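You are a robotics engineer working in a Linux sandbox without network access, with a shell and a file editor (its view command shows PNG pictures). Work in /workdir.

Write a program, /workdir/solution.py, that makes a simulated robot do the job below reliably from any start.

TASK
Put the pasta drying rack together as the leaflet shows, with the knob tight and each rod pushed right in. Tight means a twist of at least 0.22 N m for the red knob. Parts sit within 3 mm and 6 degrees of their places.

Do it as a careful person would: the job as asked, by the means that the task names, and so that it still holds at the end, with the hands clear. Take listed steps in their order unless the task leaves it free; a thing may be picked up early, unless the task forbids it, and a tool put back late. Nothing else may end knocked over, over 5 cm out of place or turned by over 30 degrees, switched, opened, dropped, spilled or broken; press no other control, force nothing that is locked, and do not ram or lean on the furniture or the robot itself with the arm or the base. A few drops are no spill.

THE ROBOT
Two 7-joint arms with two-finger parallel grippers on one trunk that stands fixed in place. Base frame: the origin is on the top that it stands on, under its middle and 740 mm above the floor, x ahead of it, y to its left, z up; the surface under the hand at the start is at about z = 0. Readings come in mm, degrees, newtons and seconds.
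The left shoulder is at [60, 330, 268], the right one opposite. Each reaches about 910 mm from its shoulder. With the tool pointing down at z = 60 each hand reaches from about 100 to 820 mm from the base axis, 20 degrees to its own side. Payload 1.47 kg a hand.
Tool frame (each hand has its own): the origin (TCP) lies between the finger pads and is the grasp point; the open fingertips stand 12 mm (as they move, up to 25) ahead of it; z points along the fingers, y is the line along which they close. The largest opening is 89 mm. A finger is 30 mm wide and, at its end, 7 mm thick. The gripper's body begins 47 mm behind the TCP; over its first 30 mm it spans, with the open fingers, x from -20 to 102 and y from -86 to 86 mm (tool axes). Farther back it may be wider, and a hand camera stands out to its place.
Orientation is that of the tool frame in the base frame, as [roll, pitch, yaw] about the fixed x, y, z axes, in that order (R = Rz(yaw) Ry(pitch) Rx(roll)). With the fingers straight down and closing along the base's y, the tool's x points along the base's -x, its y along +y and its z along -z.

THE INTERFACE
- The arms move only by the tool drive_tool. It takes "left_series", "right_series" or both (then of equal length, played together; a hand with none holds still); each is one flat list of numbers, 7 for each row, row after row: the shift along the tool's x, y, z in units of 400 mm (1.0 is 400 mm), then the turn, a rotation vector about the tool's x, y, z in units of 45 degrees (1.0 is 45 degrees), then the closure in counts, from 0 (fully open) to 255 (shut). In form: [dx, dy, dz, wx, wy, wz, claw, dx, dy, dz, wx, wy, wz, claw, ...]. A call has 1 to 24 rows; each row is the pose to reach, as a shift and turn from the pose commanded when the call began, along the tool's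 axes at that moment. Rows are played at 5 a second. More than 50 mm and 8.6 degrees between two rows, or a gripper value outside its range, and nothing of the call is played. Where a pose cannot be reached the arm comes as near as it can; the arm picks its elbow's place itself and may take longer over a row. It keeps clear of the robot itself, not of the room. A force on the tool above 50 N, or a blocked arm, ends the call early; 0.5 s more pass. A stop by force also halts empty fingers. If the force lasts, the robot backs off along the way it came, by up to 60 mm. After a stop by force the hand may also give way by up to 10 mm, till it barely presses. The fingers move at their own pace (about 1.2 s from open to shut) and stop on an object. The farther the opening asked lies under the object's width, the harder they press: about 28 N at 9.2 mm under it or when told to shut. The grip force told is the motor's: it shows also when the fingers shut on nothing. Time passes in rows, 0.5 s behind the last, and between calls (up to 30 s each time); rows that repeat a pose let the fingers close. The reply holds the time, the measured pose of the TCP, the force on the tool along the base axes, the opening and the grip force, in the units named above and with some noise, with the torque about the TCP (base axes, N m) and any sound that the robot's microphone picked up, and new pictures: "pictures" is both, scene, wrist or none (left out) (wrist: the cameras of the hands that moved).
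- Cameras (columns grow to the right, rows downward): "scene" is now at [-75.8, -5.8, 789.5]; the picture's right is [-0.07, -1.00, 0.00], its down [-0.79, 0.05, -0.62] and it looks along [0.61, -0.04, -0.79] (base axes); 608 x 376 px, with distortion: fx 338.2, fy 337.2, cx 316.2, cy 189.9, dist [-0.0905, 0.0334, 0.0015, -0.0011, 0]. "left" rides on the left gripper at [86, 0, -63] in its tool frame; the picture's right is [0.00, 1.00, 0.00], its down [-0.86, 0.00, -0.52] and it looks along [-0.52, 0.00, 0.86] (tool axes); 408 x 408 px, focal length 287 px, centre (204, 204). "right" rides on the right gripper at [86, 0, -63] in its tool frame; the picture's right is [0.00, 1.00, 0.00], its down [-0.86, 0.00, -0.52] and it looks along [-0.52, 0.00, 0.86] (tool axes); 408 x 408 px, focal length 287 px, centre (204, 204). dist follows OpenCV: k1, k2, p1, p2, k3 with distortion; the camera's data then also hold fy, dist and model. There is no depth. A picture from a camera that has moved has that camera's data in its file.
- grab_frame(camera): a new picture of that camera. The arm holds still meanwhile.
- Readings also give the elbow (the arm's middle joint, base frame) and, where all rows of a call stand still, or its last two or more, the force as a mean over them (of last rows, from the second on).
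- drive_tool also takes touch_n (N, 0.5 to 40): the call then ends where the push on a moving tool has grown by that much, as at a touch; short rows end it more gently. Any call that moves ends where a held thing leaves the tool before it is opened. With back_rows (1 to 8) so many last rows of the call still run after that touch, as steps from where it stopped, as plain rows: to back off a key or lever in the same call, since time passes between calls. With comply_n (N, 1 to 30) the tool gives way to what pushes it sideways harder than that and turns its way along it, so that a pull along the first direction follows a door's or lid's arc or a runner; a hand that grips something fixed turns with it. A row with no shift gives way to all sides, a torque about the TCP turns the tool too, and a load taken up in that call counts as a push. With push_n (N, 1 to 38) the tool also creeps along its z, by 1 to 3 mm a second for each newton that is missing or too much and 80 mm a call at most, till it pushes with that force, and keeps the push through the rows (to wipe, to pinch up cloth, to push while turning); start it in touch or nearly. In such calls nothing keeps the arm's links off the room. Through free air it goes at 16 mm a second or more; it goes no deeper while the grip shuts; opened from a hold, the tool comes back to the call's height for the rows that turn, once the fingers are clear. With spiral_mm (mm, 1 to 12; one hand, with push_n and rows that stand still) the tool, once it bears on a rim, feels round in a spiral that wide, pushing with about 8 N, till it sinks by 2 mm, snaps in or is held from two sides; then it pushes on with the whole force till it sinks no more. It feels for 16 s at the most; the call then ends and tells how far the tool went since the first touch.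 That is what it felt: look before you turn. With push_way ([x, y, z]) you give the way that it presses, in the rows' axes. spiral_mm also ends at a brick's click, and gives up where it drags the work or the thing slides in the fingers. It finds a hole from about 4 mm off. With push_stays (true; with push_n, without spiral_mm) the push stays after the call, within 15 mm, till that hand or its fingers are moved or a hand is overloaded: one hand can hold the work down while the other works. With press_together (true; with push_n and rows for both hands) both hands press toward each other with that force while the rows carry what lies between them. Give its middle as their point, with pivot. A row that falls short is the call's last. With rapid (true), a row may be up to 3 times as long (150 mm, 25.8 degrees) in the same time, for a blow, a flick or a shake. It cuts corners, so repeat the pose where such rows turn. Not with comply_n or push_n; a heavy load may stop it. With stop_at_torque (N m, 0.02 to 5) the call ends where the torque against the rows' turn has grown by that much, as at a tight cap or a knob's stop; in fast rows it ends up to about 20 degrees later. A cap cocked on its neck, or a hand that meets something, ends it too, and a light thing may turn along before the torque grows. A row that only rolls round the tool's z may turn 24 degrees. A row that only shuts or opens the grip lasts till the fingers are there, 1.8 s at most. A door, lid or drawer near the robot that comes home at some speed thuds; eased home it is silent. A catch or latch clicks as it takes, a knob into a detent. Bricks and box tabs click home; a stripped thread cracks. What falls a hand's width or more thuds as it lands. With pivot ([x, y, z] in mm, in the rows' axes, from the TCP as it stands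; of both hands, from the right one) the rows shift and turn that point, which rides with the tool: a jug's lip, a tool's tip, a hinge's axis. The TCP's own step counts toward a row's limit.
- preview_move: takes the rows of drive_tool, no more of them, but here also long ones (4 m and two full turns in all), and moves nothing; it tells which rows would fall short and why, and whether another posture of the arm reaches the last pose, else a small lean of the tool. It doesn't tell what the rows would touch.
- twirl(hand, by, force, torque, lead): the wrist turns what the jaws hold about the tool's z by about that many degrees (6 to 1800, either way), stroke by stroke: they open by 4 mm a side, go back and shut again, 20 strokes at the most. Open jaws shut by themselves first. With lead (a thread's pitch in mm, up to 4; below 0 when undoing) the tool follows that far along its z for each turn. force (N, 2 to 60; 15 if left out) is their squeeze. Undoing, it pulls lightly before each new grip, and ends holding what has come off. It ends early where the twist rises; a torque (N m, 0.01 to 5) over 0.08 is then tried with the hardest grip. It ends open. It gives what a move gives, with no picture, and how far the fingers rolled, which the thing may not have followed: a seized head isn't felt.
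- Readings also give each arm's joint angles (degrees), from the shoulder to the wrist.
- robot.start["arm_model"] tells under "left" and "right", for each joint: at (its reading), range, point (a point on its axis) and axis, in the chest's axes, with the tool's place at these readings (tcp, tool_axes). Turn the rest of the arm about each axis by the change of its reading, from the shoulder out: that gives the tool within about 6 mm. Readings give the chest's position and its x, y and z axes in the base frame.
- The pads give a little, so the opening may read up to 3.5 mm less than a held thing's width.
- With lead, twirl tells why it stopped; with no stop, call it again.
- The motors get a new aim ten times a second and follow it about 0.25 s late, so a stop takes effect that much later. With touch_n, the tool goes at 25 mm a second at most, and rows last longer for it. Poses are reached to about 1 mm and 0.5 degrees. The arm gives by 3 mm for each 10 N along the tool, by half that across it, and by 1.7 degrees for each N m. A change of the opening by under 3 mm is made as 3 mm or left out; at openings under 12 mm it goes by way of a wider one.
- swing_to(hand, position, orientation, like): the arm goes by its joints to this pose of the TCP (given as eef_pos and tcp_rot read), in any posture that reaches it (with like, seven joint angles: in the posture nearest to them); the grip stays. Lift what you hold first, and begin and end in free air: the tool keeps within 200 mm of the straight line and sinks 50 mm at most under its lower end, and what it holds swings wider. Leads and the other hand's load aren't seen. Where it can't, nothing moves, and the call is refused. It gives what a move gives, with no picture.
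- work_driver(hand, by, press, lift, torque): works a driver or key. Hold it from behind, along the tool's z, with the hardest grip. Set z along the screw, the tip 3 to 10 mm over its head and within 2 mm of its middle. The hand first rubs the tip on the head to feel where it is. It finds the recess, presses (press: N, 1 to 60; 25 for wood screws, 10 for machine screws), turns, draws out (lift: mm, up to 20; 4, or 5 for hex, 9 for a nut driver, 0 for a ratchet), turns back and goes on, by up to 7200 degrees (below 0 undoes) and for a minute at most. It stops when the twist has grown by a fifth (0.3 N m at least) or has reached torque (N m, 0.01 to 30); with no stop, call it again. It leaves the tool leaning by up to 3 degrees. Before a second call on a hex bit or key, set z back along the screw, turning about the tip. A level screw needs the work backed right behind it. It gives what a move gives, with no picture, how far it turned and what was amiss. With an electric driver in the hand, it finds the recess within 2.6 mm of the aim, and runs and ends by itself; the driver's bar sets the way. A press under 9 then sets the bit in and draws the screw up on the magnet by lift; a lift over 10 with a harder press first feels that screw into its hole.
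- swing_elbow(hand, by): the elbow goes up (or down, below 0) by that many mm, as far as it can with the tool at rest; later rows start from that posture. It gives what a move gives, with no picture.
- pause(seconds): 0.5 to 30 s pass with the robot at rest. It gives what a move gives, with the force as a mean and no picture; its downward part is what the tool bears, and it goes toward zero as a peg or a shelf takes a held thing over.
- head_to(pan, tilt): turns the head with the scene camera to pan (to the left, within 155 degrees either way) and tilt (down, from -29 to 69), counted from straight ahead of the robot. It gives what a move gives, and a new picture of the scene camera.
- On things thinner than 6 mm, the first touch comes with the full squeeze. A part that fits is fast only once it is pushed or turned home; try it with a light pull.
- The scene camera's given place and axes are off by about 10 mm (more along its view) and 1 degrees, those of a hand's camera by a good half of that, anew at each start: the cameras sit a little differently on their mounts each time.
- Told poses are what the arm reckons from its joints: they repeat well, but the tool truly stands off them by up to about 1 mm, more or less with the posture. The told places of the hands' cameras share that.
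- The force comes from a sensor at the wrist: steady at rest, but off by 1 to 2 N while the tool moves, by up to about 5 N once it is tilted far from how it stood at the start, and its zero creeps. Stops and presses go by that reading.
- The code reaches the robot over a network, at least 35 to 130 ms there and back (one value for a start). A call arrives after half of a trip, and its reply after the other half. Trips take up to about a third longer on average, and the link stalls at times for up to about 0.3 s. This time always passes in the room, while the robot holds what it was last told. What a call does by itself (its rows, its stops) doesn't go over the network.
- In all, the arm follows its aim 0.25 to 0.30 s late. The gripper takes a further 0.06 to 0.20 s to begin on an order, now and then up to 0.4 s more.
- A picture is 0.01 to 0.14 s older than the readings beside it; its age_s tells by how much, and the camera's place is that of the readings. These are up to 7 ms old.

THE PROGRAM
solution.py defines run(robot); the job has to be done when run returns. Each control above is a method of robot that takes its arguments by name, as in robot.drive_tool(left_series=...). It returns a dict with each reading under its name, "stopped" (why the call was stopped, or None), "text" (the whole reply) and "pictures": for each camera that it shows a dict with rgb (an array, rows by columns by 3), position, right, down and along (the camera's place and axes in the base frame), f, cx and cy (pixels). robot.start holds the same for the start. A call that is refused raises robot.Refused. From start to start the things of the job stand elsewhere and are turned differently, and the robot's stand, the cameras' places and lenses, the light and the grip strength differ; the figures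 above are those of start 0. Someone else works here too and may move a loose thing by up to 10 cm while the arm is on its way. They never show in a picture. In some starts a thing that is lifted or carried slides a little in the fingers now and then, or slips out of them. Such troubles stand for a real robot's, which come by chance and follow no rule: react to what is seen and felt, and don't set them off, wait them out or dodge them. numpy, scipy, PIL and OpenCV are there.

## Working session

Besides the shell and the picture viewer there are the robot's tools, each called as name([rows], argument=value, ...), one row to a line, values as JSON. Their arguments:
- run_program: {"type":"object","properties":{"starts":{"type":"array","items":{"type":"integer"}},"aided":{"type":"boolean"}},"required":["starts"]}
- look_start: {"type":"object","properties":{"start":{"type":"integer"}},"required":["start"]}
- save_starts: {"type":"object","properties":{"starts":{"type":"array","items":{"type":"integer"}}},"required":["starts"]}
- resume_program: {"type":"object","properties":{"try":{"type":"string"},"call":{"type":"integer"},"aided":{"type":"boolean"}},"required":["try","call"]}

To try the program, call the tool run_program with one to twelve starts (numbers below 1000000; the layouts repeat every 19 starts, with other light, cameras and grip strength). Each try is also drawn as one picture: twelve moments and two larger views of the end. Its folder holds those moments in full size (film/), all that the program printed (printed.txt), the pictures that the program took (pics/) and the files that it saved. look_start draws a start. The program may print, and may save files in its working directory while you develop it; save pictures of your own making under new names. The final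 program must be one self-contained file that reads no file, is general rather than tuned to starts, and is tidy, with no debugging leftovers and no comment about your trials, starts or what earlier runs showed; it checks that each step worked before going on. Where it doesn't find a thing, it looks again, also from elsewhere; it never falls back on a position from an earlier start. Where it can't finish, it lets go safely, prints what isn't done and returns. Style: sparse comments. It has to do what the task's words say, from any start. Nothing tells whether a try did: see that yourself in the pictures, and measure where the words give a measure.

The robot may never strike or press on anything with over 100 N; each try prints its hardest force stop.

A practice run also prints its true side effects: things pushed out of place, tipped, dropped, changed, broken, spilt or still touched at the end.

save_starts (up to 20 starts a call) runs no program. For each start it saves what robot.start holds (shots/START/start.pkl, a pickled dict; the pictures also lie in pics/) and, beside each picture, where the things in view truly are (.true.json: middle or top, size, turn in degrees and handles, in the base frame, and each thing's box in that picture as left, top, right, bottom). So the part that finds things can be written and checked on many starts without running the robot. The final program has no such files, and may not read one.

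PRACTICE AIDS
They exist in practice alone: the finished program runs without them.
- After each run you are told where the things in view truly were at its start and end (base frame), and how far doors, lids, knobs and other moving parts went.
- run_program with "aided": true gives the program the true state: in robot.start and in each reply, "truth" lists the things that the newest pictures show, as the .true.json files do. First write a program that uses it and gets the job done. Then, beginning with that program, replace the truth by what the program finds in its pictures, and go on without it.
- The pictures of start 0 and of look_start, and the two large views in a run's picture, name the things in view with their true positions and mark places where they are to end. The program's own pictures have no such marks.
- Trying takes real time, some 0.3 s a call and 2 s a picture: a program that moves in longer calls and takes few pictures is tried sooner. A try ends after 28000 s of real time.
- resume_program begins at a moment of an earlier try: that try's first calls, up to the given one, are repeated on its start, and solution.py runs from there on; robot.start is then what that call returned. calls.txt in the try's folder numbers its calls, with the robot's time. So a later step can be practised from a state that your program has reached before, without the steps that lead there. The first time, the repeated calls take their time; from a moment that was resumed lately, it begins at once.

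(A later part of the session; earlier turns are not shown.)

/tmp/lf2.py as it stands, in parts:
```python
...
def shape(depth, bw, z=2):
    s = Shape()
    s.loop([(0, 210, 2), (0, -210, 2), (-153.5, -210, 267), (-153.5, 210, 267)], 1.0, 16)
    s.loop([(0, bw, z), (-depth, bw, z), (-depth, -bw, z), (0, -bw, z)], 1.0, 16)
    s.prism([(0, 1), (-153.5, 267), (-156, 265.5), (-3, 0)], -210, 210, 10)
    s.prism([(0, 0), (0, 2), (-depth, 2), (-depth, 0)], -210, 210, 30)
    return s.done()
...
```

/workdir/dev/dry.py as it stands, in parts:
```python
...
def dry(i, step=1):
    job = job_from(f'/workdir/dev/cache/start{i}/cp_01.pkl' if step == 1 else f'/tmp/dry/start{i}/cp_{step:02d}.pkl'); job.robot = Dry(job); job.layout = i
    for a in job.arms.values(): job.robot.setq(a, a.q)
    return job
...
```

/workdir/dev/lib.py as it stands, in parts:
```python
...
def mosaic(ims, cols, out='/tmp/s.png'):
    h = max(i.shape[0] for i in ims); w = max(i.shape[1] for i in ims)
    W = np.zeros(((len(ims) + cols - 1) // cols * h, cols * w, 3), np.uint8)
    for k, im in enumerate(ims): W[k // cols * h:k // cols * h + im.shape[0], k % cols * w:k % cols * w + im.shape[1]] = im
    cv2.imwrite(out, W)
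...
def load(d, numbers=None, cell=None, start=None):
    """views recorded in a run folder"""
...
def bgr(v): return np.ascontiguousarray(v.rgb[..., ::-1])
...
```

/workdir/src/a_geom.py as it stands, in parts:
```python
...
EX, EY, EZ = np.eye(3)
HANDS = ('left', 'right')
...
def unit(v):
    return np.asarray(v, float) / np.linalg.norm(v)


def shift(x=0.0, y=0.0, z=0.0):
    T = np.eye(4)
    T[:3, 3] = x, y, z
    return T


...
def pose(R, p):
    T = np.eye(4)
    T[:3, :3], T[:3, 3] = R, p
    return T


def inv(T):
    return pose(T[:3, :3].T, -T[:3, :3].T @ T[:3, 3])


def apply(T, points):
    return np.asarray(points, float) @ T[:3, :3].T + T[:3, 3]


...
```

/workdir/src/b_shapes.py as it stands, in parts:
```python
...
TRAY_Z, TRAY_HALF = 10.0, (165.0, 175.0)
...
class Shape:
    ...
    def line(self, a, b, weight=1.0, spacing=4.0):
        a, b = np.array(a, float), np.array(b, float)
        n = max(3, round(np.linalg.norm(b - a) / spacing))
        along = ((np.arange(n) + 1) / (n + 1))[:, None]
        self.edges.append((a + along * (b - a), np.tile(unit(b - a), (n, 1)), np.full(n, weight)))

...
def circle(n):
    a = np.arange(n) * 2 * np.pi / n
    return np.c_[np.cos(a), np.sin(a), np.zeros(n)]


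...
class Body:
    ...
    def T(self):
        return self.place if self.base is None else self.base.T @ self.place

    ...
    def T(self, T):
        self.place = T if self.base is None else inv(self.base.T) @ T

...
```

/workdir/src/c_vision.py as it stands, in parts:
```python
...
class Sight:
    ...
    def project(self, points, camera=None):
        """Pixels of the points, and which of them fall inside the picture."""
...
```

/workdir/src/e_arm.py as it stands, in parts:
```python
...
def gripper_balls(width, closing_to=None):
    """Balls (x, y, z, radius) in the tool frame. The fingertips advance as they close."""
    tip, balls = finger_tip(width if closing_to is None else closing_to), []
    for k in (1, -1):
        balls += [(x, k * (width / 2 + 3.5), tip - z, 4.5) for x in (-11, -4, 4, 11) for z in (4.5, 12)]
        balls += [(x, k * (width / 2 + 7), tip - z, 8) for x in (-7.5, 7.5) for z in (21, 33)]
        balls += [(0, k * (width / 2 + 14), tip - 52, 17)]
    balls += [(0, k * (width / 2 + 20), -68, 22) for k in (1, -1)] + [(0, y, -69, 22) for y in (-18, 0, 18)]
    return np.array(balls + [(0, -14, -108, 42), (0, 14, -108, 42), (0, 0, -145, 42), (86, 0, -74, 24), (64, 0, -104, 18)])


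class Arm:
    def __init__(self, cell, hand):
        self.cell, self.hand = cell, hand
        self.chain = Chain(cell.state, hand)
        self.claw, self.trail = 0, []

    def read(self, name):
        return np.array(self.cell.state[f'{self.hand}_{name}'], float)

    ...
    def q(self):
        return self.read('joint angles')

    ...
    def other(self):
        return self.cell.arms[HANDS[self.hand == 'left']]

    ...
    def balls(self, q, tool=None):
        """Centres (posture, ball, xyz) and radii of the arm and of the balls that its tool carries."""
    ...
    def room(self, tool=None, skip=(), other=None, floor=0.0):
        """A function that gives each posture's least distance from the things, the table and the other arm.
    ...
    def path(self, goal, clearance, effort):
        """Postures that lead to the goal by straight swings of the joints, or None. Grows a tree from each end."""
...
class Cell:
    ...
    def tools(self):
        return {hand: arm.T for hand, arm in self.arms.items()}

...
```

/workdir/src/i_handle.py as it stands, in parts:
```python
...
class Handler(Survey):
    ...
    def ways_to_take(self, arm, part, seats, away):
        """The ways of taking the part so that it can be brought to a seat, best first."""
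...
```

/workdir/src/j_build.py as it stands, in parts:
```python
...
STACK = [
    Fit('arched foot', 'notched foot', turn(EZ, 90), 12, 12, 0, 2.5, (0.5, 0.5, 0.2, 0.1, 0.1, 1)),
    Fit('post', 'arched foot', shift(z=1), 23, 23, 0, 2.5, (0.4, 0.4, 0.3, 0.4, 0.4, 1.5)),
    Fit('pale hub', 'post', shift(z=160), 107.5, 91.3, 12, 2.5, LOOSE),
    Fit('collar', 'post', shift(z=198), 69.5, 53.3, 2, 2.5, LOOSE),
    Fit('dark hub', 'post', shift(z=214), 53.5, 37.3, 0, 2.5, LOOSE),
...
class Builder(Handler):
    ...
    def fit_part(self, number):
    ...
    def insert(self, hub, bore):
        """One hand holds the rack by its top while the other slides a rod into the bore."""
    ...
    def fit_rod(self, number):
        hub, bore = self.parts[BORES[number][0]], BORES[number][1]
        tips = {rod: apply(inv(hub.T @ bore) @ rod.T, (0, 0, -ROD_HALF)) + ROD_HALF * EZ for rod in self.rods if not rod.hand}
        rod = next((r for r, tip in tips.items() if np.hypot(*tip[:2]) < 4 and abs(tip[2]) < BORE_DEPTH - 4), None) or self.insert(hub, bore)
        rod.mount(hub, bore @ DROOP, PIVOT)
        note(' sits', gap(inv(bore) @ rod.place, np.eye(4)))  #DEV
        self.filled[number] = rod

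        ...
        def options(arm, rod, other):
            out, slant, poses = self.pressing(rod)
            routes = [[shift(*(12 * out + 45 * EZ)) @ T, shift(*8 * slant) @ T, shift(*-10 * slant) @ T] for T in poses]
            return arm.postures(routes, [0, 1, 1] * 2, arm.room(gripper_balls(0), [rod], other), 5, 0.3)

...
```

View /workdir/runs/040_start51/film.png

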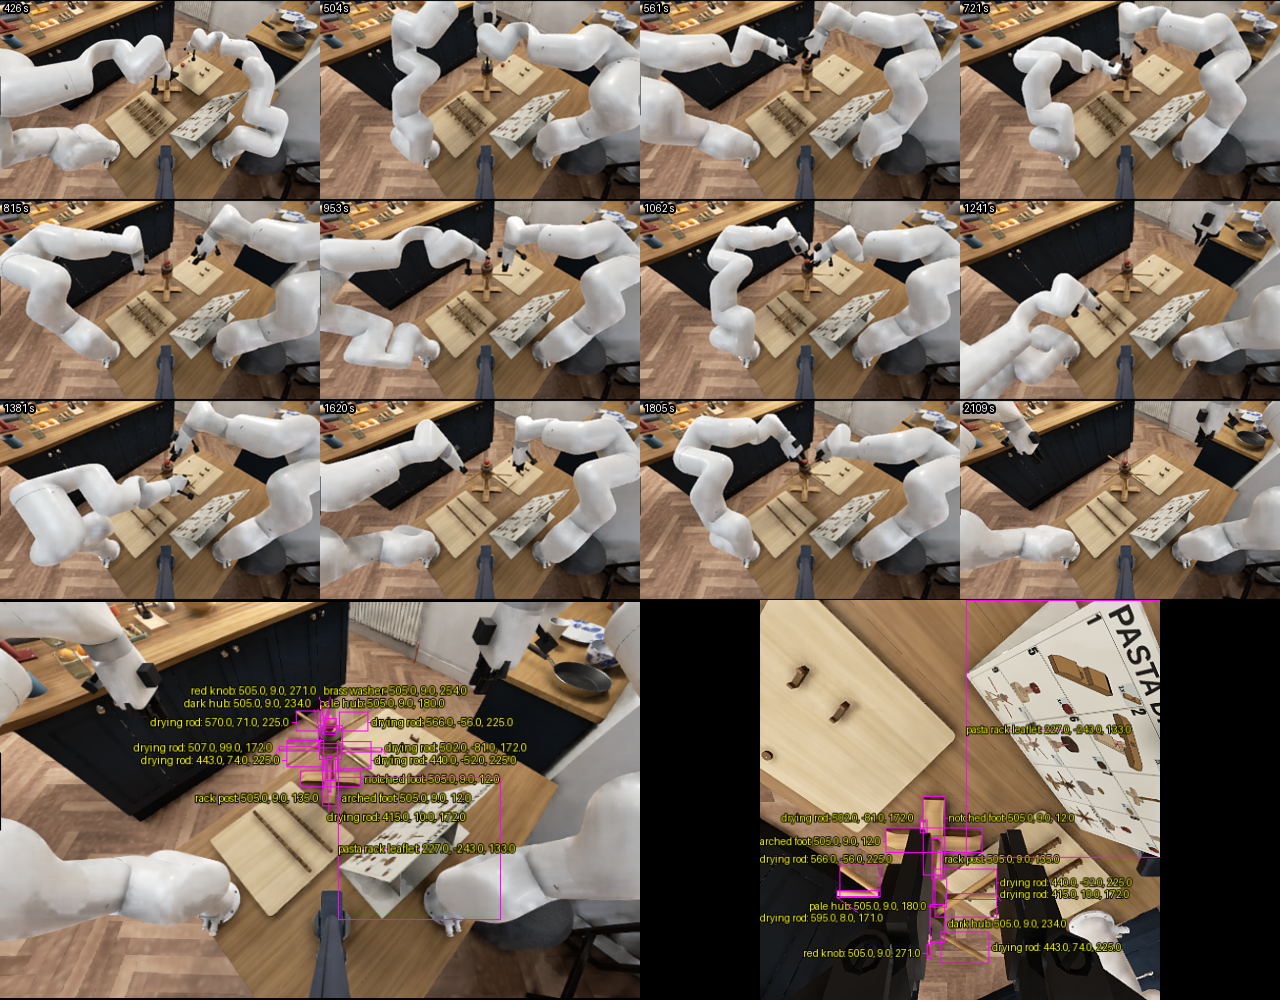

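```bash
cd /workdir/dev; cat lib.py; cat show.py; sed -n 1,86p ../src/d_chain.py
```

```text
"""from lib import *  : loads all of src into this namespace, with helpers for offline work"""
import glob, pickle, sys, json, time, os
for _f in sorted(glob.glob('/workdir/src/[a-y]_*.py')):
    exec(compile(open(_f).read(), _f, 'exec'))
np.set_printoptions(precision=2, suppress=True, linewidth=200)
note = print
class FakeRobot:
    class Refused(Exception): pass
    def __init__(s, start): s.start = start
def shot(i): return pickle.load(open(f'/workdir/shots/{i}/start.pkl', 'rb'))
def truth(i):
    seen = {}
    for c in ['scene', 'left', 'right']:
        for t in json.load(open(f'/workdir/shots/{i}/pics/000_{c}.true.json'))['things']: seen[(t['name'], tuple(t['centre']))] = t
    return list(seen.values())
def paint(view, bodies, scenery=(), sc=2, camera=None):
    im = cv2.resize(np.ascontiguousarray(view.rgb[..., ::-1]), None, fx=sc, fy=sc, interpolation=cv2.INTER_CUBIC)
    for k, b in enumerate(bodies):
        P = view.edges(b, scenery, camera)[0]
        for p in (view.project(P, camera)[0] + .5) * sc - .5: cv2.circle(im, tuple(np.round(p * 8).astype(int)), 8, [(0, 255, 0), (255, 255, 0), (255, 0, 255), (0, 255, 255)][k % 4], -1, cv2.LINE_AA, 3)
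    return im
def mosaic(ims, cols, out='/tmp/s.png'):
    h = max(i.shape[0] for i in ims); w = max(i.shape[1] for i in ims)
    W = np.zeros(((len(ims) + cols - 1) // cols * h, cols * w, 3), np.uint8)
    for k, im in enumerate(ims): W[k // cols * h:k // cols * h + im.shape[0], k % cols * w:k % cols * w + im.shape[1]] = im
    cv2.imwrite(out, W)
def rundir(i):
    return sorted(d for d in glob.glob(f'/workdir/runs/00[678]_start{i}'))[-1]
def load(d, numbers=None, cell=None, start=None):
    """views recorded in a run folder"""
    out = []
    for f in sorted(glob.glob(d + '/v*.pkl')):
        n = int(f[-7:-4])
        if numbers is not None and n not in numbers: continue
        r = pickle.load(open(f, 'rb'))
        if cell is None:
            cell = Cell(FakeRobot(shot(int(d.split('start')[-1].split('_')[0].strip('/')) % 19) if start is None else start))
        cell.state.update(r['state']); cell.mounts.update(r['mounts'])
        v = cell.view(r['picture'], r['hand']); v.rec = r; v.number = n; out.append(v)
    return cell, out
def bgr(v): return np.ascontiguousarray(v.rgb[..., ::-1])
def run_truth(vs):
    seen = {}
    for v in vs:
        for t in v.rec['state'].get('truth', []): seen[(t['name'], tuple(t['centre']))] = t
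    return list(seen.values())
def survey_data(i):
    c,vs=load(rundir(i)); m,T=pickle.load(open(f'/workdir/dev/cache/cal{i}.pkl','rb'))
    c.mounts.update(m)
    for v in vs[1:]: v.camera=v.tools[v.hand]@m[v.hand]
    return c,vs,T
def ortho(v,xs,ys,z):
    P=np.dstack([*np.meshgrid(xs,ys,indexing='ij'),np.full((len(xs),len(ys)),z)])
    uv,ins=v.project(P)
    return cv2.remap(bgr(v),uv.astype(np.float32),None,cv2.INTER_CUBIC)*ins[...,None].astype(np.uint8)
def job_from(path, cls=None, start=None):
    """an offline job from a checkpoint"""
    ns = globals()
    if 'restore' not in ns:
        src = open('/workdir/dev/rec.py').read()
        exec(src[src.index('_PROPS ='):src.index('class _Enough')], ns); ns['_calls'] = [0]
    d = pickle.load(open(path, 'rb'))
    n = int(path.split('start')[-1].split('/')[0].split('_')[0]) % 19
    return restore(cls or Builder, FakeRobot({**shot(n), **d['state']}), d)
"""show.py run cols n1 n2 ... : recorded views with the believed bodies painted on"""
from lib import *
d = sys.argv[1]; d = d if d.startswith('/') else glob.glob(f'/workdir/runs/{d}')[0]
cols = int(sys.argv[2]); ns = [int(a) for a in sys.argv[3:]]
cell, vs = load(d, ns)
parts = {p.name: p for p in make_parts()}
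ims = []
for v in sorted(vs, key=lambda v: ns.index(v.number)):
    bs = []
    for name, T, hand in v.rec['bodies']:
        if name in parts:
            b = Body(name, parts[name].shape, T); b.hand = hand; bs.append(b)
    im = paint(v, bs if not os.environ.get('RAW') else [], bs, sc=float(os.environ.get('SC', 1.5)))
    cv2.putText(im, f'v{v.number} {v.hand}', (5, 18), 0, 0.6, (0, 0, 255), 2); ims.append(im)
    if os.environ.get('TR'):
        for t in v.rec['state'].get('truth', []):
            if os.environ['TR'] in t['name']: print(v.number, t['name'], t['centre'], t.get('turn'), {k: x for k, x in t.items() if k not in ('name', 'centre', 'turn', 'box', 'size')})
mosaic(ims, cols)
# ---------------------------------------------------------------- arm kinematics

def capsules(rows, spacing):
    """Balls (link, x, y, z, radius) strung along capsules."""
    balls = []
    for link, a, b, r in rows:
        n = int(np.ceil(np.linalg.norm(np.subtract(b, a)) / spacing)) + 1
        balls += [(link, *p, r) for p in np.linspace(a, b, n)]
    return np.array(balls)


# The right arm's links with all joints at zero, from the shoulder; the left arm mirrors them.
LINK_BALLS = capsules([
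    (1, (0, 72, 0), (0, 72, 100), 52), (1, (0, 40, 120), (0, 0, 135), 52), (1, (0, 0, 165), (0, 0, 200), 52),
    (2, (15, 0, 230), (52, 0, 293), 52), (3, (52, -70, 293), (-10, -70, 350), 48),
    (3, (-20, -35, 375), (-25, 0, 400), 48), (3, (-25, 0, 435), (-25, 0, 510), 46),
    (4, (-25, -30, 550), (-25, -50, 635), 38), (5, (-25, 0, 635), (-101, 0, 635), 44),
    (5, (-101, 0, 665), (-101, 0, 725), 42)], 35)


class Chain:
    """One arm's kinematics, for many postures at a time."""

    def __init__(self, start, hand):
        model = start['arm_model'][hand]
        undo, axes, points = np.eye(4), [], []
        for axis, point, at in zip(model['axis'], model['point'], model['at']):
            axes.append(undo[:3, :3] @ unit(axis))
            points.append(apply(undo, point))
            undo = shift(*points[-1]) @ turn(axes[-1], -at) @ shift(*-points[-1]) @ undo
        self.axes, self.points = np.array(axes), np.array(points) - points[0]
        self.tool = shift(*-points[0]) @ undo @ pose(np.array(model['tool_axes']).T, model['tcp'])
        self.shoulder = np.array(start['chest position']) + points[0]
        self.low, self.high = np.array(model['range']).T
        self.side = 1 if hand == 'left' else -1
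        self.balls = LINK_BALLS * [1, 1, -self.side, 1, 1]
        self.cross = np.array([np.cross(np.eye(3), a) for a in self.axes])

    def links(self, q):
        a = np.radians(np.atleast_2d(q))[:, :, None, None]
        steps = np.tile(np.eye(4), (len(a), 7, 1, 1))
        R = np.eye(3) + np.sin(a) * self.cross + (1 - np.cos(a)) * (self.cross @ self.cross)
        steps[:, :, :3, :3] = R
        steps[:, :, :3, 3] = self.points - np.einsum('nkij,kj->nki', R, self.points)
        steps[:, 0, :3, 3] += self.shoulder
        for k in range(1, 7):
            steps[:, k] = steps[:, k - 1] @ steps[:, k]
        return steps

    def tcp(self, q):
        return self.links(q)[:, 6] @ self.tool

    def solve(self, goals, seeds, rounds=30, rolling=False):
        """Postures near the seeds that reach the goals, and which of them do; rolling lets joints pass their stops."""
        q = np.array(np.atleast_2d(seeds), float)
        goals = np.broadcast_to(goals, (len(q), 4, 4))
        for _ in range(rounds):
            L = self.links(q)
            T = L[:, 6] @ self.tool
            spin = Rotation.from_matrix(goals[:, :3, :3] @ T[:, :3, :3].transpose(0, 2, 1)).as_rotvec()
            miss = np.c_[(goals[:, :3, 3] - T[:, :3, 3]) / 300, spin]
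            size = np.linalg.norm(miss, axis=1)
            if size.max() < 2e-4:
                break
            axes = np.einsum('nkij,kj->nki', L[:, :, :3, :3], self.axes)
            points = np.einsum('nkij,kj->nki', L[:, :, :3, :3], self.points) + L[:, :, :3, 3]
            J = np.concatenate([np.cross(axes, T[:, None, :3, 3] - points) / 300, axes], 2)
            H = J.transpose(0, 2, 1) @ J + (1e-4 + 0.05 * size ** 2)[:, None, None] * np.eye(6)
            step = (J @ np.linalg.solve(H, miss[:, :, None]))[:, :, 0]
            q += np.degrees(step)
            if rolling:
                q[:, ::2] = wrap(q[:, ::2])
            else:
                q = np.clip(q, self.low, self.high)
        return q, size < 1e-3

    def slack(self, q):
        return np.minimum(q - self.low, self.high - q).min(1)

    def strain(self, q):
        """Grows near the joints' stops, with a straight elbow, a straight or back-bent wrist, and a twisted arm."""
        straight = (np.maximum(55 - q[:, 3], 0) / 20) ** 2 + (np.maximum(25 - np.abs(q[:, 5]), 0) / 15) ** 2 + (q[:, 5] < 0)
        twisted = (q[:, 2] / 110) ** 2 + (q[:, 4] / 130) ** 2 + (np.maximum(np.abs(q[:, 1]) - 55, 0) / 25) ** 2
        return 8 / self.slack(q) + straight + twisted
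```

```bash
cd /workdir/dev; cat > t_grip.py <<'E'
"""finds recorded views that show the other gripper's back side-on, paints the ball model"""
from lib import *
cands = []
for d in sorted(glob.glob('/workdir/runs/038_start*'))[:10]:
    for f in sorted(glob.glob(d + '/v*.pkl'))[::2]:
        r = pickle.load(open(f, 'rb'))
        if not r['hand']: continue
        s = r['state']; T = {h: pose(Rotation.from_euler('xyz', s[h + '_tcp_rot'], degrees=True).as_matrix(), s[h + '_eef_pos']) for h in HANDS}
        o = HANDS[r['hand'] == 'left']; cam = T[r['hand']] @ r['mounts'][r['hand']]
        p = apply(inv(cam) @ T[o], (-30, 0, -110)); c = apply(inv(T[o]), cam[:3, 3])
        if p[2] > 100 and abs(p[0] / p[2]) < .5 and -.6 < p[1] / p[2] < .25:
            cands.append((abs(c[1]) / np.linalg.norm(c - (-30, 0, -110)), p[2], d, int(f[-7:-4])))
cands.sort(reverse=True); print(len(cands), cands[:8])
ims = []
for _, _, d, n in cands[:12:3]:
    cell, (v,) = load(d, [n]); o = HANDS[v.hand == 'left']; im = cv2.resize(bgr(v), None, fx=1.6, fy=1.6, interpolation=cv2.INTER_CUBIC)
    im = (255 * (im / 255) ** .6).astype(np.uint8)
    for b in gripper_balls(cell.arms[o].width):
        if b[3] < 17.5: continue
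        P = apply(v.tools[o], b[:3]); uv = v.project(P[None])[0][0]
        cv2.circle(im, tuple((uv * 1.6).astype(int)), int(1.6 * 287 * b[3] / np.linalg.norm(P - v.camera[:3, 3])), (0, 255, 0), 1)
    uv = v.project(apply(v.tools[o], np.array([[-60, 0, -90.]])))[0][0]; cv2.circle(im, tuple((uv * 1.6).astype(int)), 4, (0, 0, 255), -1)
    ims.append(im)
mosaic(ims, 2)
E
OMP_NUM_THREADS=1 python3 t_grip.py
```

```text
12 [(np.float64(0.8487019085516232), np.float64(232.65698769793568), '/workdir/runs/038_start47', 134), (np.float64(0.6507260020092047), np.float64(292.5987548095622), '/workdir/runs/038_start55', 134), (np.float64(0.6505245589894577), np.float64(289.131194228115), '/workdir/runs/038_start47', 102), (np.float64(0.6343512430727506), np.float64(281.4006711608132), '/workdir/runs/038_start56', 130), (np.float64(0.6178998214930141), np.float64(190.75743006718065), '/workdir/runs/038_start56', 150), (np.float64(0.6128111380294985), np.float64(189.11536679109696), '/workdir/runs/038_start56', 122), (np.float64(0.560537938697435), np.float64(234.52099151892023), '/workdir/runs/038_start55', 104), (np.float64(0.5209374464245784), np.float64(225.0154724505543), '/workdir/runs/038_start56', 152)]
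```

View /tmp/s.png

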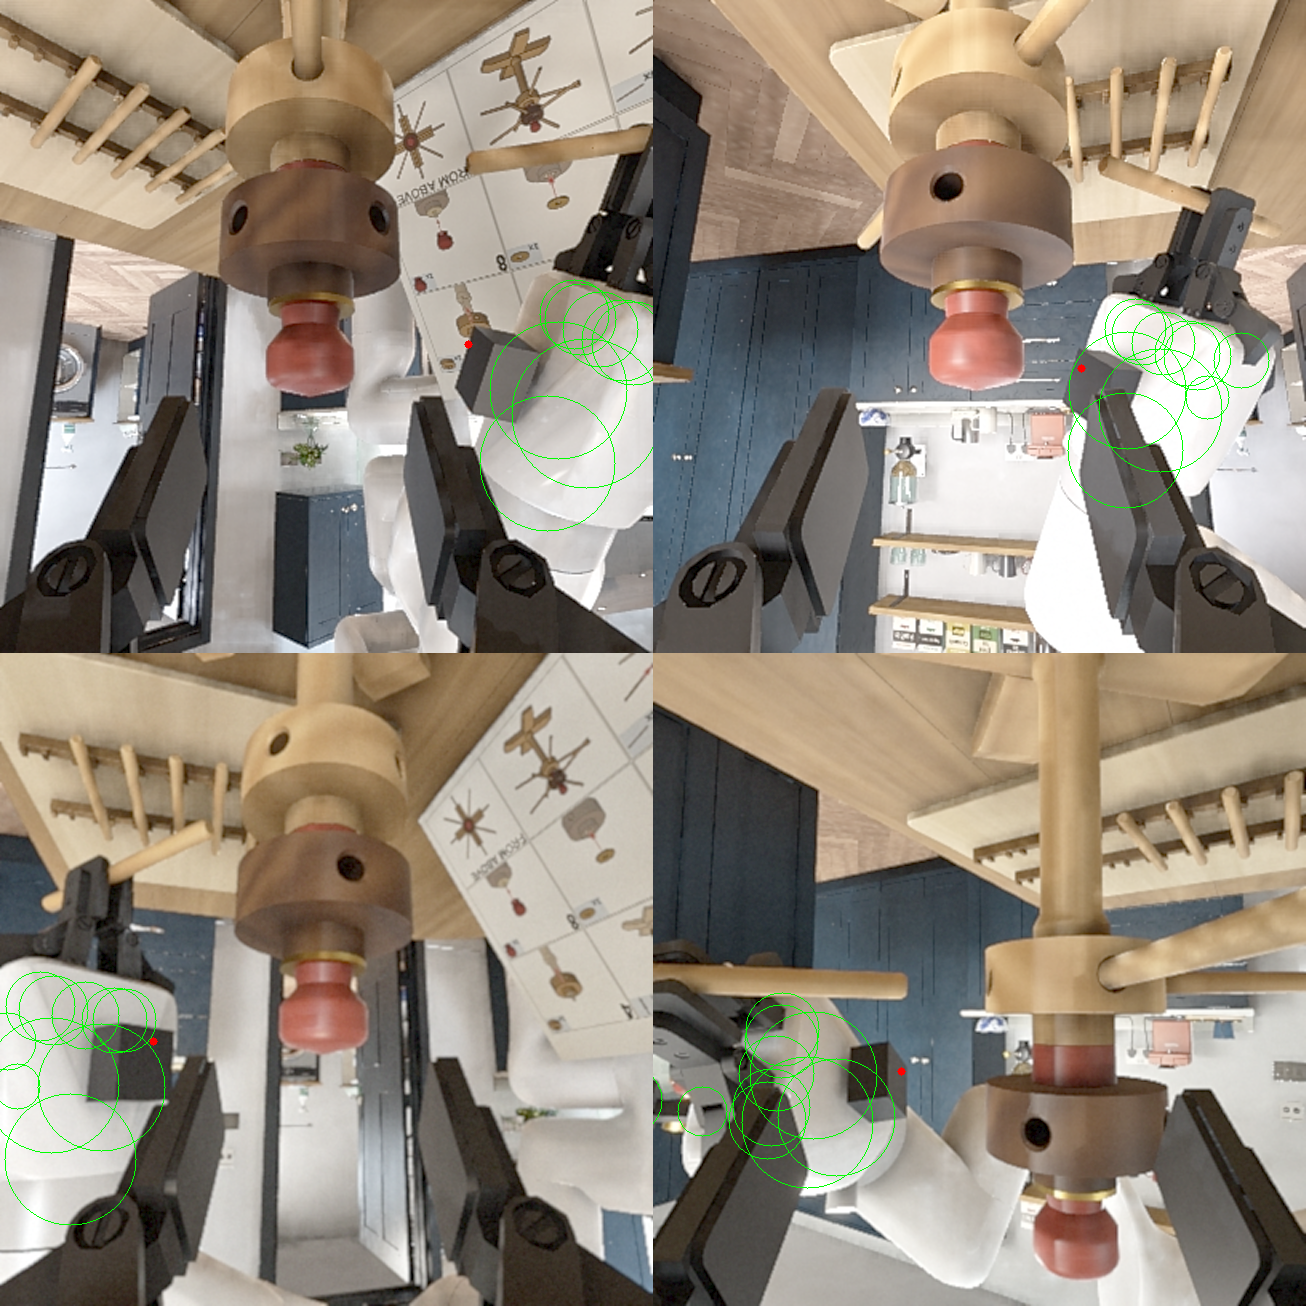

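```bash
cd /workdir/dev; cat > t_grip2.py <<'E'
from lib import *
import itertools
ims = []
box = np.array(list(itertools.product((-61, -25), (-17, 17), (-121, -88))), float)
for d, n in [(47, 134), (56, 130), (55, 104), (56, 150), (55, 134), (47, 102)]:
    cell, (v,) = load(f'/workdir/runs/038_start{d}', [n]); o = HANDS[v.hand == 'left']; sc = 3
    im = cv2.resize(bgr(v), None, fx=sc, fy=sc, interpolation=cv2.INTER_CUBIC)
    im = (255 * (im / 255) ** .6).astype(np.uint8)
    uv = (v.project(apply(v.tools[o], box))[0] + .5) * sc
    for i in range(8):
        for j in range(i):
            if bin(i ^ j).count('1') == 1: cv2.line(im, tuple(uv[i].astype(int)), tuple(uv[j].astype(int)), (0, 255, 0), 1)
    c = np.clip(uv.mean(0).astype(int), 200, 408 * sc - 200); ims.append(im[c[1] - 200:c[1] + 200, c[0] - 200:c[0] + 200])
mosaic(ims, 3)
E
OMP_NUM_THREADS=1 python3 t_grip2.py
```

```text
(no output)
```

View /tmp/s.png

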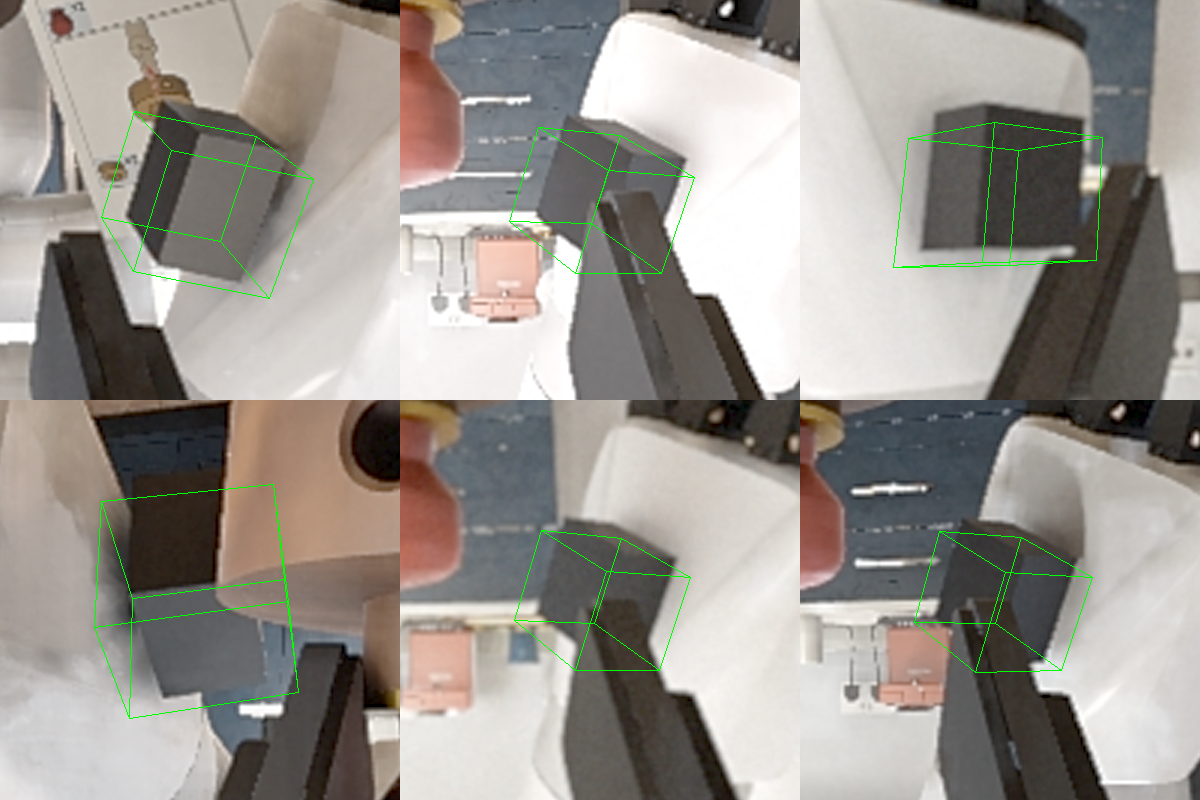

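```bash
cd /workdir/dev; python3 - <<'E'
p='/workdir/src/e_arm.py'; s=open(p).read()
old="""    return np.array(balls + [(0, -14, -108, 42), (0, 14, -108, 42), (0, 0, -145, 42), (86, 0, -74, 24), (64, 0, -104, 18)])
"""
new="""    balls += [(0, -14, -108, 42), (0, 14, -108, 42), (0, 0, -145, 42)]
    return np.array(balls + [(86, 0, -74, 24), (64, 0, -104, 18), (-45, 0, -92, 18), (-45, 0, -109, 18)])
"""
assert old in s; open(p,'w').write(s.replace(old,new))
E
cat > t_grip3.py <<'E'
from lib import *
cands = []
for d in sorted(glob.glob('/workdir/runs/03[78]_start*')):
    for f in sorted(glob.glob(d + '/v*.pkl'))[::1]:
        r = pickle.load(open(f, 'rb'))
        if not r['hand']: continue
        s = r['state']; T = {h: pose(Rotation.from_euler('xyz', s[h + '_tcp_rot'], degrees=True).as_matrix(), s[h + '_eef_pos']) for h in HANDS}
        o = HANDS[r['hand'] == 'left']; cam = T[r['hand']] @ r['mounts'][r['hand']]
        p = apply(inv(cam) @ T[o], (30, 0, -100)); c = apply(inv(T[o]), cam[:3, 3])
        if p[2] > 200 and abs(p[0] / p[2]) < .45 and -.55 < p[1] / p[2] < .15:
            cands.append((unit(c - (30, 0, -100)), p[2], d, int(f[-7:-4])))
print(len(cands)); ims = []
for w in [(0, 1, 0), (0, -1, 0), (1, 0, 0), (.6, .7, 0)]:
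    u, z, d, n = max(cands, key=lambda c: c[0] @ w); print(u, z, d, n)
    cell, (v,) = load(d, [n]); o = HANDS[v.hand == 'left']; im = cv2.resize(bgr(v), None, fx=1.6, fy=1.6, interpolation=cv2.INTER_CUBIC)
    im = (255 * (im / 255) ** .7).astype(np.uint8); mask = np.zeros(im.shape[:2], np.uint8)
    C, R = cell.arms[o].balls(cell.arms[o].q)
    for P, r in zip(C[0], R):
        if apply(inv(v.camera), P)[2] < r + 20: continue
        ring = P + r * np.array([unit(x) for x in np.random.default_rng(0).normal(size=(300, 3))])
        cv2.fillConvexPoly(mask, cv2.convexHull((np.clip(v.project(ring)[0], -2000, 2000) * 1.6).astype(np.int32)), 1)
    cv2.drawContours(im, cv2.findContours(mask, cv2.RETR_LIST, cv2.CHAIN_APPROX_NONE)[0], -1, (0, 255, 0), 1)
    ims.append(im)
mosaic(ims, 2)
E
OMP_NUM_THREADS=1 python3 t_grip3.py
```

```text
35
[-0.93  0.31  0.19] 252.75981565732098 /workdir/runs/037_start46 92
[-0.78 -0.59  0.21] 320.34233266483875 /workdir/runs/037_start46 101
[ 0.99 -0.05  0.11] 273.9938364357989 /workdir/runs/037_start46 31
[0.91 0.18 0.38] 243.0681139054148 /workdir/runs/037_start38 44
```

View /tmp/s.png

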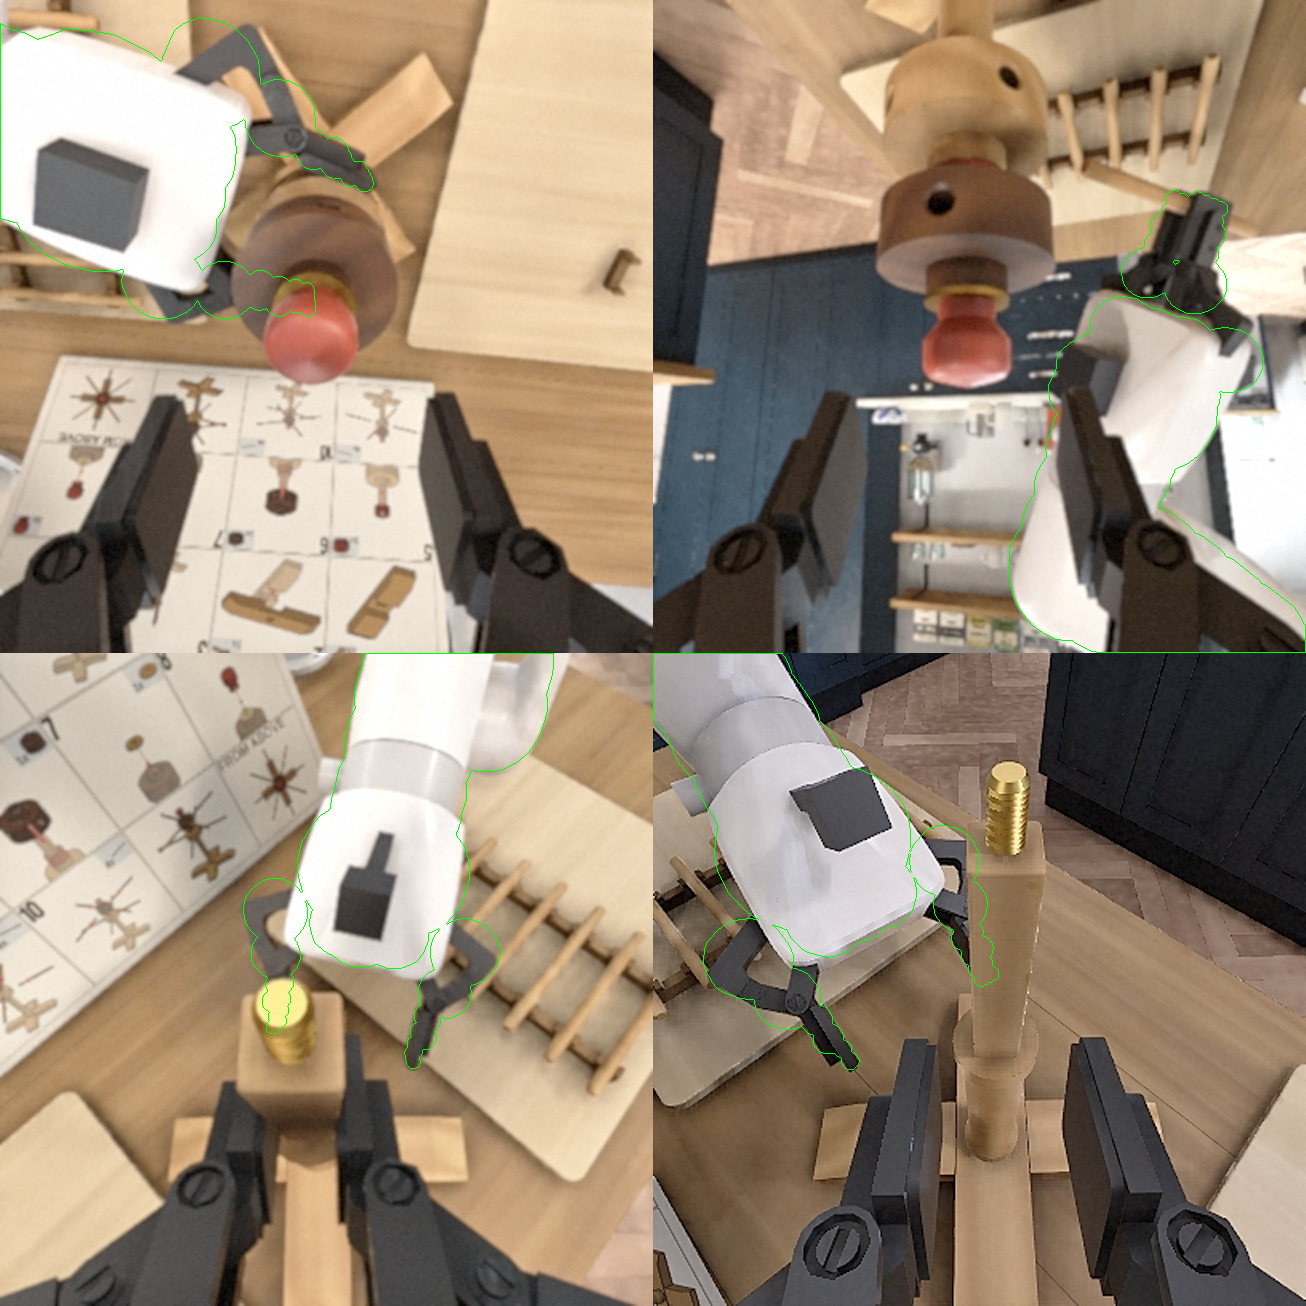

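```bash
cd /workdir/dev; python3 - <<'E'
from lib import *
for d, n in [(46, 31), (38, 44)]:
    print(pickle.load(open(f'/workdir/runs/037_start{d}/v{n:03d}.pkl', 'rb'))['hand'])
E
cat dry.py; cat /tmp/d.py
```

```text
right
right
"""kinematic dry run with stubbed vision: dry.py layouts..."""
from lib import *
import lib, inspect as _i, traceback
VERB = os.environ.get("V"); lib._pk = pickle
class Dry:
    class Refused(Exception): pass
    def __init__(s, job): s.job = job; s.n = 0; s.swing = 0
    def setq(s, arm, q):
        T = arm.chain.tcp(q)[0]; st = s.job.state
        st[f'{arm.hand}_joint angles'] = list(q); st[f'{arm.hand}_eef_pos'] = T[:3, 3]; st[f'{arm.hand}_tcp_rot'] = Rotation.from_matrix(T[:3, :3]).as_euler('xyz', degrees=True)
    def swing_to(s, hand, position, orientation, like):
        s.n += 1; arm = s.job.arms[hand]; s.swing += np.abs(arm.q - like).max(); s.setq(arm, np.array(like)); return {'stopped': None}
    def drive_tool(s, touch_n=None, **k):
        s.n += 1; fr = {f.function: f.frame.f_locals for f in _i.stack(0)}; stopped = None
        for hand, arm in s.job.arms.items():
            if f'{hand}_series' not in k: continue
            rows = np.reshape(k[f'{hand}_series'], (-1, 7)); T0, q = arm.T, arm.q
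            assert len(rows) <= 24
            d = np.diff(np.r_[np.zeros((1, 7)), rows], axis=0); assert np.linalg.norm(d[:, :3], axis=1).max() * 400 <= 50 and np.linalg.norm(d[:, 3:6], axis=1).max() * 45 <= 8.6
            if touch_n and 'slide_both' in fr: rows = rows[:int(len(rows) * 0.45)]; stopped = 'touch'
            elif touch_n == 4 and 'insert' in fr and 'sinks' in fr: rows = rows[:int(len(rows) * 0.55)]; stopped = 'touch'
            elif touch_n == 3 and 'put_down' in fr: rows = rows[:int(len(rows) * 0.67)]; stopped = 'touch'
            for r in rows:
                q, ok = arm.chain.solve(T0 @ nudge(np.eye(4), np.r_[r[:3] * 400, r[3:6] * 45]), q); q = q[0]
                if not ok[0]: print('   short in', list(fr)[3:8]); break
            s.setq(arm, q); w = OPEN * (1 - rows[-1, 6] / 255)
            if rows[-1, 6] == 255:
                w = fr['take']['grasp'].width if 'take' in fr and 'goal' in fr['take'] else fr['take_hold']['hold'].width if 'hold' in fr.get('take_hold', {}) else 0 if 'press_home' in fr else arm.width
            s.job.state[f'{hand}_width'] = w
        return {'stopped': stopped}
    def twirl(s, **k): return {'stopped': 'rose to the torque'}
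lib.locate = lambda *a, **k: 0.8
lib.fit = lambda views, doubts, *a, **k: {b: Support(0.8, 50) for b in doubts}
lib.support = lambda *a: Support(0.8, 50)
import types
Cell.look = lambda self, hand: types.SimpleNamespace(camera=np.eye(4))
lib.hunt = lambda views, body, *a, **k: [body.T]
KEEP = ('take', ' watch', 'site') if not os.environ.get('ALL') else ('',)
lib.note = lambda *a: print('  ', *a) if VERB and a[0].startswith(KEEP) else None
def begin(job, name):
    if VERB: print('==', name, job.robot.n, f'{time.process_time():.0f}')
    job.now = name
    if not job.dither:
        lib._calls[0] = job.robot.n; os.makedirs(f'/tmp/dry/start{job.layout}', exist_ok=True); os.chdir(f'/tmp/dry/start{job.layout}'); lib.checkpoint(job, f'{len(job.done):02d}')
def mishap_note(job):
    e = sys.exc_info()[1]; print('   MISHAP', job.now, repr(e), ' < '.join(f.name for f in traceback.extract_tb(e.__traceback__)[::-1]), flush=True)
lib.begin, lib.mishap_note = begin, mishap_note
lib.pressed = lib.true_rods = lambda *a: None
Builder.find_again = lambda self, part: self.add(part)
def dry(i, step=1):
    job = job_from(f'/workdir/dev/cache/start{i}/cp_01.pkl' if step == 1 else f'/tmp/dry/start{i}/cp_{step:02d}.pkl'); job.robot = Dry(job); job.layout = i
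    for a in job.arms.values(): job.robot.setq(a, a.q)
    return job
if __name__ == '__main__':
  for arg in sys.argv[1:]:
    job = dry(*map(int, arg.split(':'))); i = job.layout; t0 = time.process_time()
    try: job.build()
    except Failed as e: print('   FAILED', e)
    job.clear_away()
    print(i, 'left', len(job.pending()), 'calls', job.robot.n, 'swing', int(job.robot.swing), f'cpu {time.process_time() - t0:.0f} rss {__import__("resource").getrusage(0).ru_maxrss >> 10}', 'site', job.rack[0].T[:2, 3], f'{heading(job.rack[0].T[:3, 0]):.0f}', flush=True)
import sys; sys.path.insert(0,'/workdir/dev')
from dry import *
lib.ASKEW=-1; lib.PROUD=-9
lib.note=lambda *a: print(*a) if a[0].startswith((' straighten',' pressed')) else None
for f in sys.argv[1:]:
    job=job_from(f'/workdir/runs/038_start{f}/cp_19.pkl'); job.robot=Dry(job); job.layout=int(f)
    for a in job.arms.values(): job.robot.setq(a,a.q)
    for k, rod in job.filled.items(): rod.mount(rod.base, BORES[k][1] @ DROOP, PIVOT)
    t=time.process_time(); job.inspect(); print(f,job.robot.n,time.process_time()-t)
```

```bash
cd /workdir/dev; python3 - <<'E'
p='/workdir/src/e_arm.py'; s=open(p).read()
old=s[s.index("        balls += [(0, k * (width / 2 + 14), tip - 52, 17)]"):s.index("class Arm:")]
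new="""        balls += [(0, k * (width / 2 + 14), tip - 52, 17), (0, k * (width / 2 + 20), -68, 22)]
        balls += [(0, k * 18, -69, 22), (11, k * 28, -58, 11), (-11, k * 28, -58, 11), (0, k * 14, -108, 42)]
    camera, back = [(86, 0, -74, 24), (64, 0, -104, 18)], [(-45, 0, -92, 18), (-45, 0, -109, 18), (0, 46, -180, 14)]
    return np.array(balls + [(0, 0, -69, 22), (0, 0, -145, 42)] + camera + back)


"""
open(p,'w').write(s.replace(old,new))
E
export OMP_NUM_THREADS=1; (timeout 570 python3 dry.py 13 0 2 4 6 > /tmp/d1.txt 2>&1 &  timeout 570 python3 dry.py 1 3 5 7 9 > /tmp/d2.txt 2>&1; wait); cat /tmp/d1.txt /tmp/d2.txt
```

```text
   MISHAP fitting the washer Failed('the right arm finds no way') follow < take < lower_on < fit_part < build
13 left 0 calls 386 swing 9011 cpu 102 rss 144 site [503.65  -9.64] 90
0 left 0 calls 375 swing 7222 cpu 89 rss 146 site [476.76  35.5 ] 135
2 left 0 calls 378 swing 6767 cpu 86 rss 146 site [477.53  35.46] 135
4 left 0 calls 371 swing 6608 cpu 94 rss 148 site [478.79 -38.97] 132
6 left 0 calls 381 swing 7508 cpu 88 rss 158 site [476.18  36.18] 45
1 left 0 calls 391 swing 8151 cpu 97 rss 141 site [479.91  36.27] 135
3 left 0 calls 379 swing 7270 cpu 97 rss 141 site [481.39  37.64] 138
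5 left 0 calls 385 swing 7710 cpu 86 rss 145 site [523.82  18.66] 138
7 left 0 calls 380 swing 7188 cpu 88 rss 150 site [476.48  32.65] 135
9 left 0 calls 376 swing 6208 cpu 88 rss 159 site [476.8  34.8] 135
```

```bash
cd /workdir/dev; export OMP_NUM_THREADS=1; (timeout 570 python3 dry.py 8 10 11 12 14 > /tmp/d1.txt 2>&1 & 
cat > /tmp/e.py <<'E'
import sys; sys.path.insert(0,'/workdir/dev')
from dry import *
job = dry(13, 7)
_f = Arm.follow
def f(self, options):
    print(self.hand, 'from', self.q, 'room', self.room(floor=TRAY_Z)(self.q[None]), len(options))
    for o in options[:9]: print('  ', f'{o[0]:.1f}', o[2][0], self.room(floor=TRAY_Z)(o[2][:1]), self.room(other=[], floor=TRAY_Z)(o[2][:1]))
    print('other', self.other.q, self.other.T[:3,3], 'me', self.T[:3,3])
    return _f(self, options)
Arm.follow = f
try: job.fit_part(5)
except Failed as e: print(e)
E
python3 /tmp/e.py 2>&1 | head -40; timeout 400 python3 dry.py 15 16 17 18; wait); cat /tmp/d1.txt
```

```text
right from [ 31.11   1.37  -5.98 106.26  25.46  63.56 105.43] room [38.36] 1
   8.2 [-160.75  -45.79  164.53   82.88   43.45   30.06  127.09] [36.03] [36.03]
other [   1.02   37.49    2.58   83.29   66.51  107.11 -126.07] [547.81  66.85 278.1 ] me [503.67 -33.03 314.6 ]
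the right arm finds no way
15 left 0 calls 377 swing 7122 cpu 84 rss 138 site [477.89 -42.99] -132
   MISHAP putting in rod 5 Failed('the right arm finds no way') follow < go < park < make_room < team_up < insert < fit_rod < build
16 left 0 calls 375 swing 8222 cpu 159 rss 139 site [475.8  83.9] 45
17 left 0 calls 382 swing 6580 cpu 91 rss 147 site [476.5    6.42] 48
8 left 0 calls 387 swing 7368 cpu 81 rss 136 site [523.95 -79.11] 135
10 left 0 calls 378 swing 7696 cpu 87 rss 144 site [475.53  46.5 ] -33
11 left 0 calls 376 swing 7913 cpu 107 rss 152 site [477.36 135.33] 45
12 left 0 calls 376 swing 7069 cpu 86 rss 153 site [475.7  34.2] 45
14 left 0 calls 382 swing 7075 cpu 88 rss 161 site [453.79 -70.2 ] 42
```

```bash
cd /workdir/dev; export OMP_NUM_THREADS=1; cat > /tmp/e.py <<'E'
import sys; sys.path.insert(0,'/workdir/dev')
from dry import *
job = dry(13, 7)
part = job.parts['washer']; print(part.T)
_p = Arm.postures
def p(self, routes, costs, clearance, *a):
    r = _p(self, routes, costs, clearance, *a); r0 = _p(self, routes, costs, lambda q: np.full(len(q), 50.), *a)
    print(self.hand, len(routes), len(r), len(r0), [np.round(o[2][0]) for o in r0[:2]]); return r
Arm.postures = p
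step = STACK[5]; base = job.parts['post']; seats = [step.seat @ twin for twin in part.twins]
for arm in job.arms.values():
    w = job.ways_to_take(arm, part, [shift(z=step.drop) @ base.T @ s for s in seats], (step.clear + 40 - step.drop) * EZ); print(len(w))
E
python3 /tmp/e.py 2>&1 | head -40
cat > /tmp/f.py <<'E'
import sys; sys.path.insert(0,'/workdir/dev')
from dry import *
job = dry(16, 15)
_f = Arm.follow
def f(self, options):
    print(self.hand, 'from', self.q, 'room', self.room(floor=TRAY_Z)(self.q[None]), self.room(other=[], floor=TRAY_Z)(self.q[None]), len(options), [x.function for x in __import__('inspect').stack(0)[1:4]])
    for o in options[:3]: print('  ', f'{o[0]:.1f}', o[2][0], self.room(floor=TRAY_Z)(o[2][:1]), self.room(other=[], floor=TRAY_Z)(o[2][:1]))
    print('  other', self.other.q, self.other.T[:3,3], 'me', self.T[:3,3])
    return _f(self, options)
Arm.follow = f
try: job.fit_rod(4)
except Failed as e: print(e)
E
python3 /tmp/f.py 2>&1 | head -40
```

```text
[[   1.     -0.      0.    818.3 ]
 [  -0.      1.      0.   -197.84]
 [  -0.     -0.      1.     17.8 ]
 [   0.      0.      0.      1.  ]]
left 60 0 0 []
left 48 0 0 []
0
right 60 1 70 [array([12., 55., -3., 58., -1., 52., 12.]), array([14., 56., -5., 58.,  2., 52., 11.])]
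right 12 48 49 [array([28., 14., -6., 86., 31., 85., 78.]), array([29., 14., -7., 86., 32., 86., 78.])]
1
left from [ 28.6   -9.94 -15.14 136.6   28.64  31.12  36.84] room [38.87] [38.87] 28 ['take', 'insert', 'fit_rod']
   1.4 [ 25.77  -3.9  -27.   142.41  -2.42  41.18 -90.2 ] [40.73] [40.73]
   1.5 [ 31.82  -4.14 -33.05 142.41  -3.16  41.2  -89.64] [48.18] [48.18]
   1.6 [  8.65  -3.11 -14.47 141.91  -0.93  41.21  84.05] [19.3] [19.3]
  other [ 7.47 35.06 25.63 67.59 28.88 92.64 73.61] [510.18  49.49 307.63] me [528.53 183.26 228.06]
right from [ 7.47 35.06 25.63 67.59 28.88 92.64 73.61] room [21.1] [21.1] 56 ['go', 'park', 'make_room']
   1.3 [-59.67 -28.39  31.75 110.71  14.53  93.84 104.89] [37.92] [37.92]
   1.3 [-57.82 -27.88  30.6  110.77  13.8   93.61  60.66] [36.39] [36.39]
   1.3 [-55.89 -27.39  29.36 110.83  13.07  93.39  16.44] [34.84] [34.84]
  other [ 26.32  -0.03 -27.46 143.64   0.27  36.48 -92.21] [453.33 337.48  84.23] me [510.18  49.49 307.63]
the right arm finds no way
```

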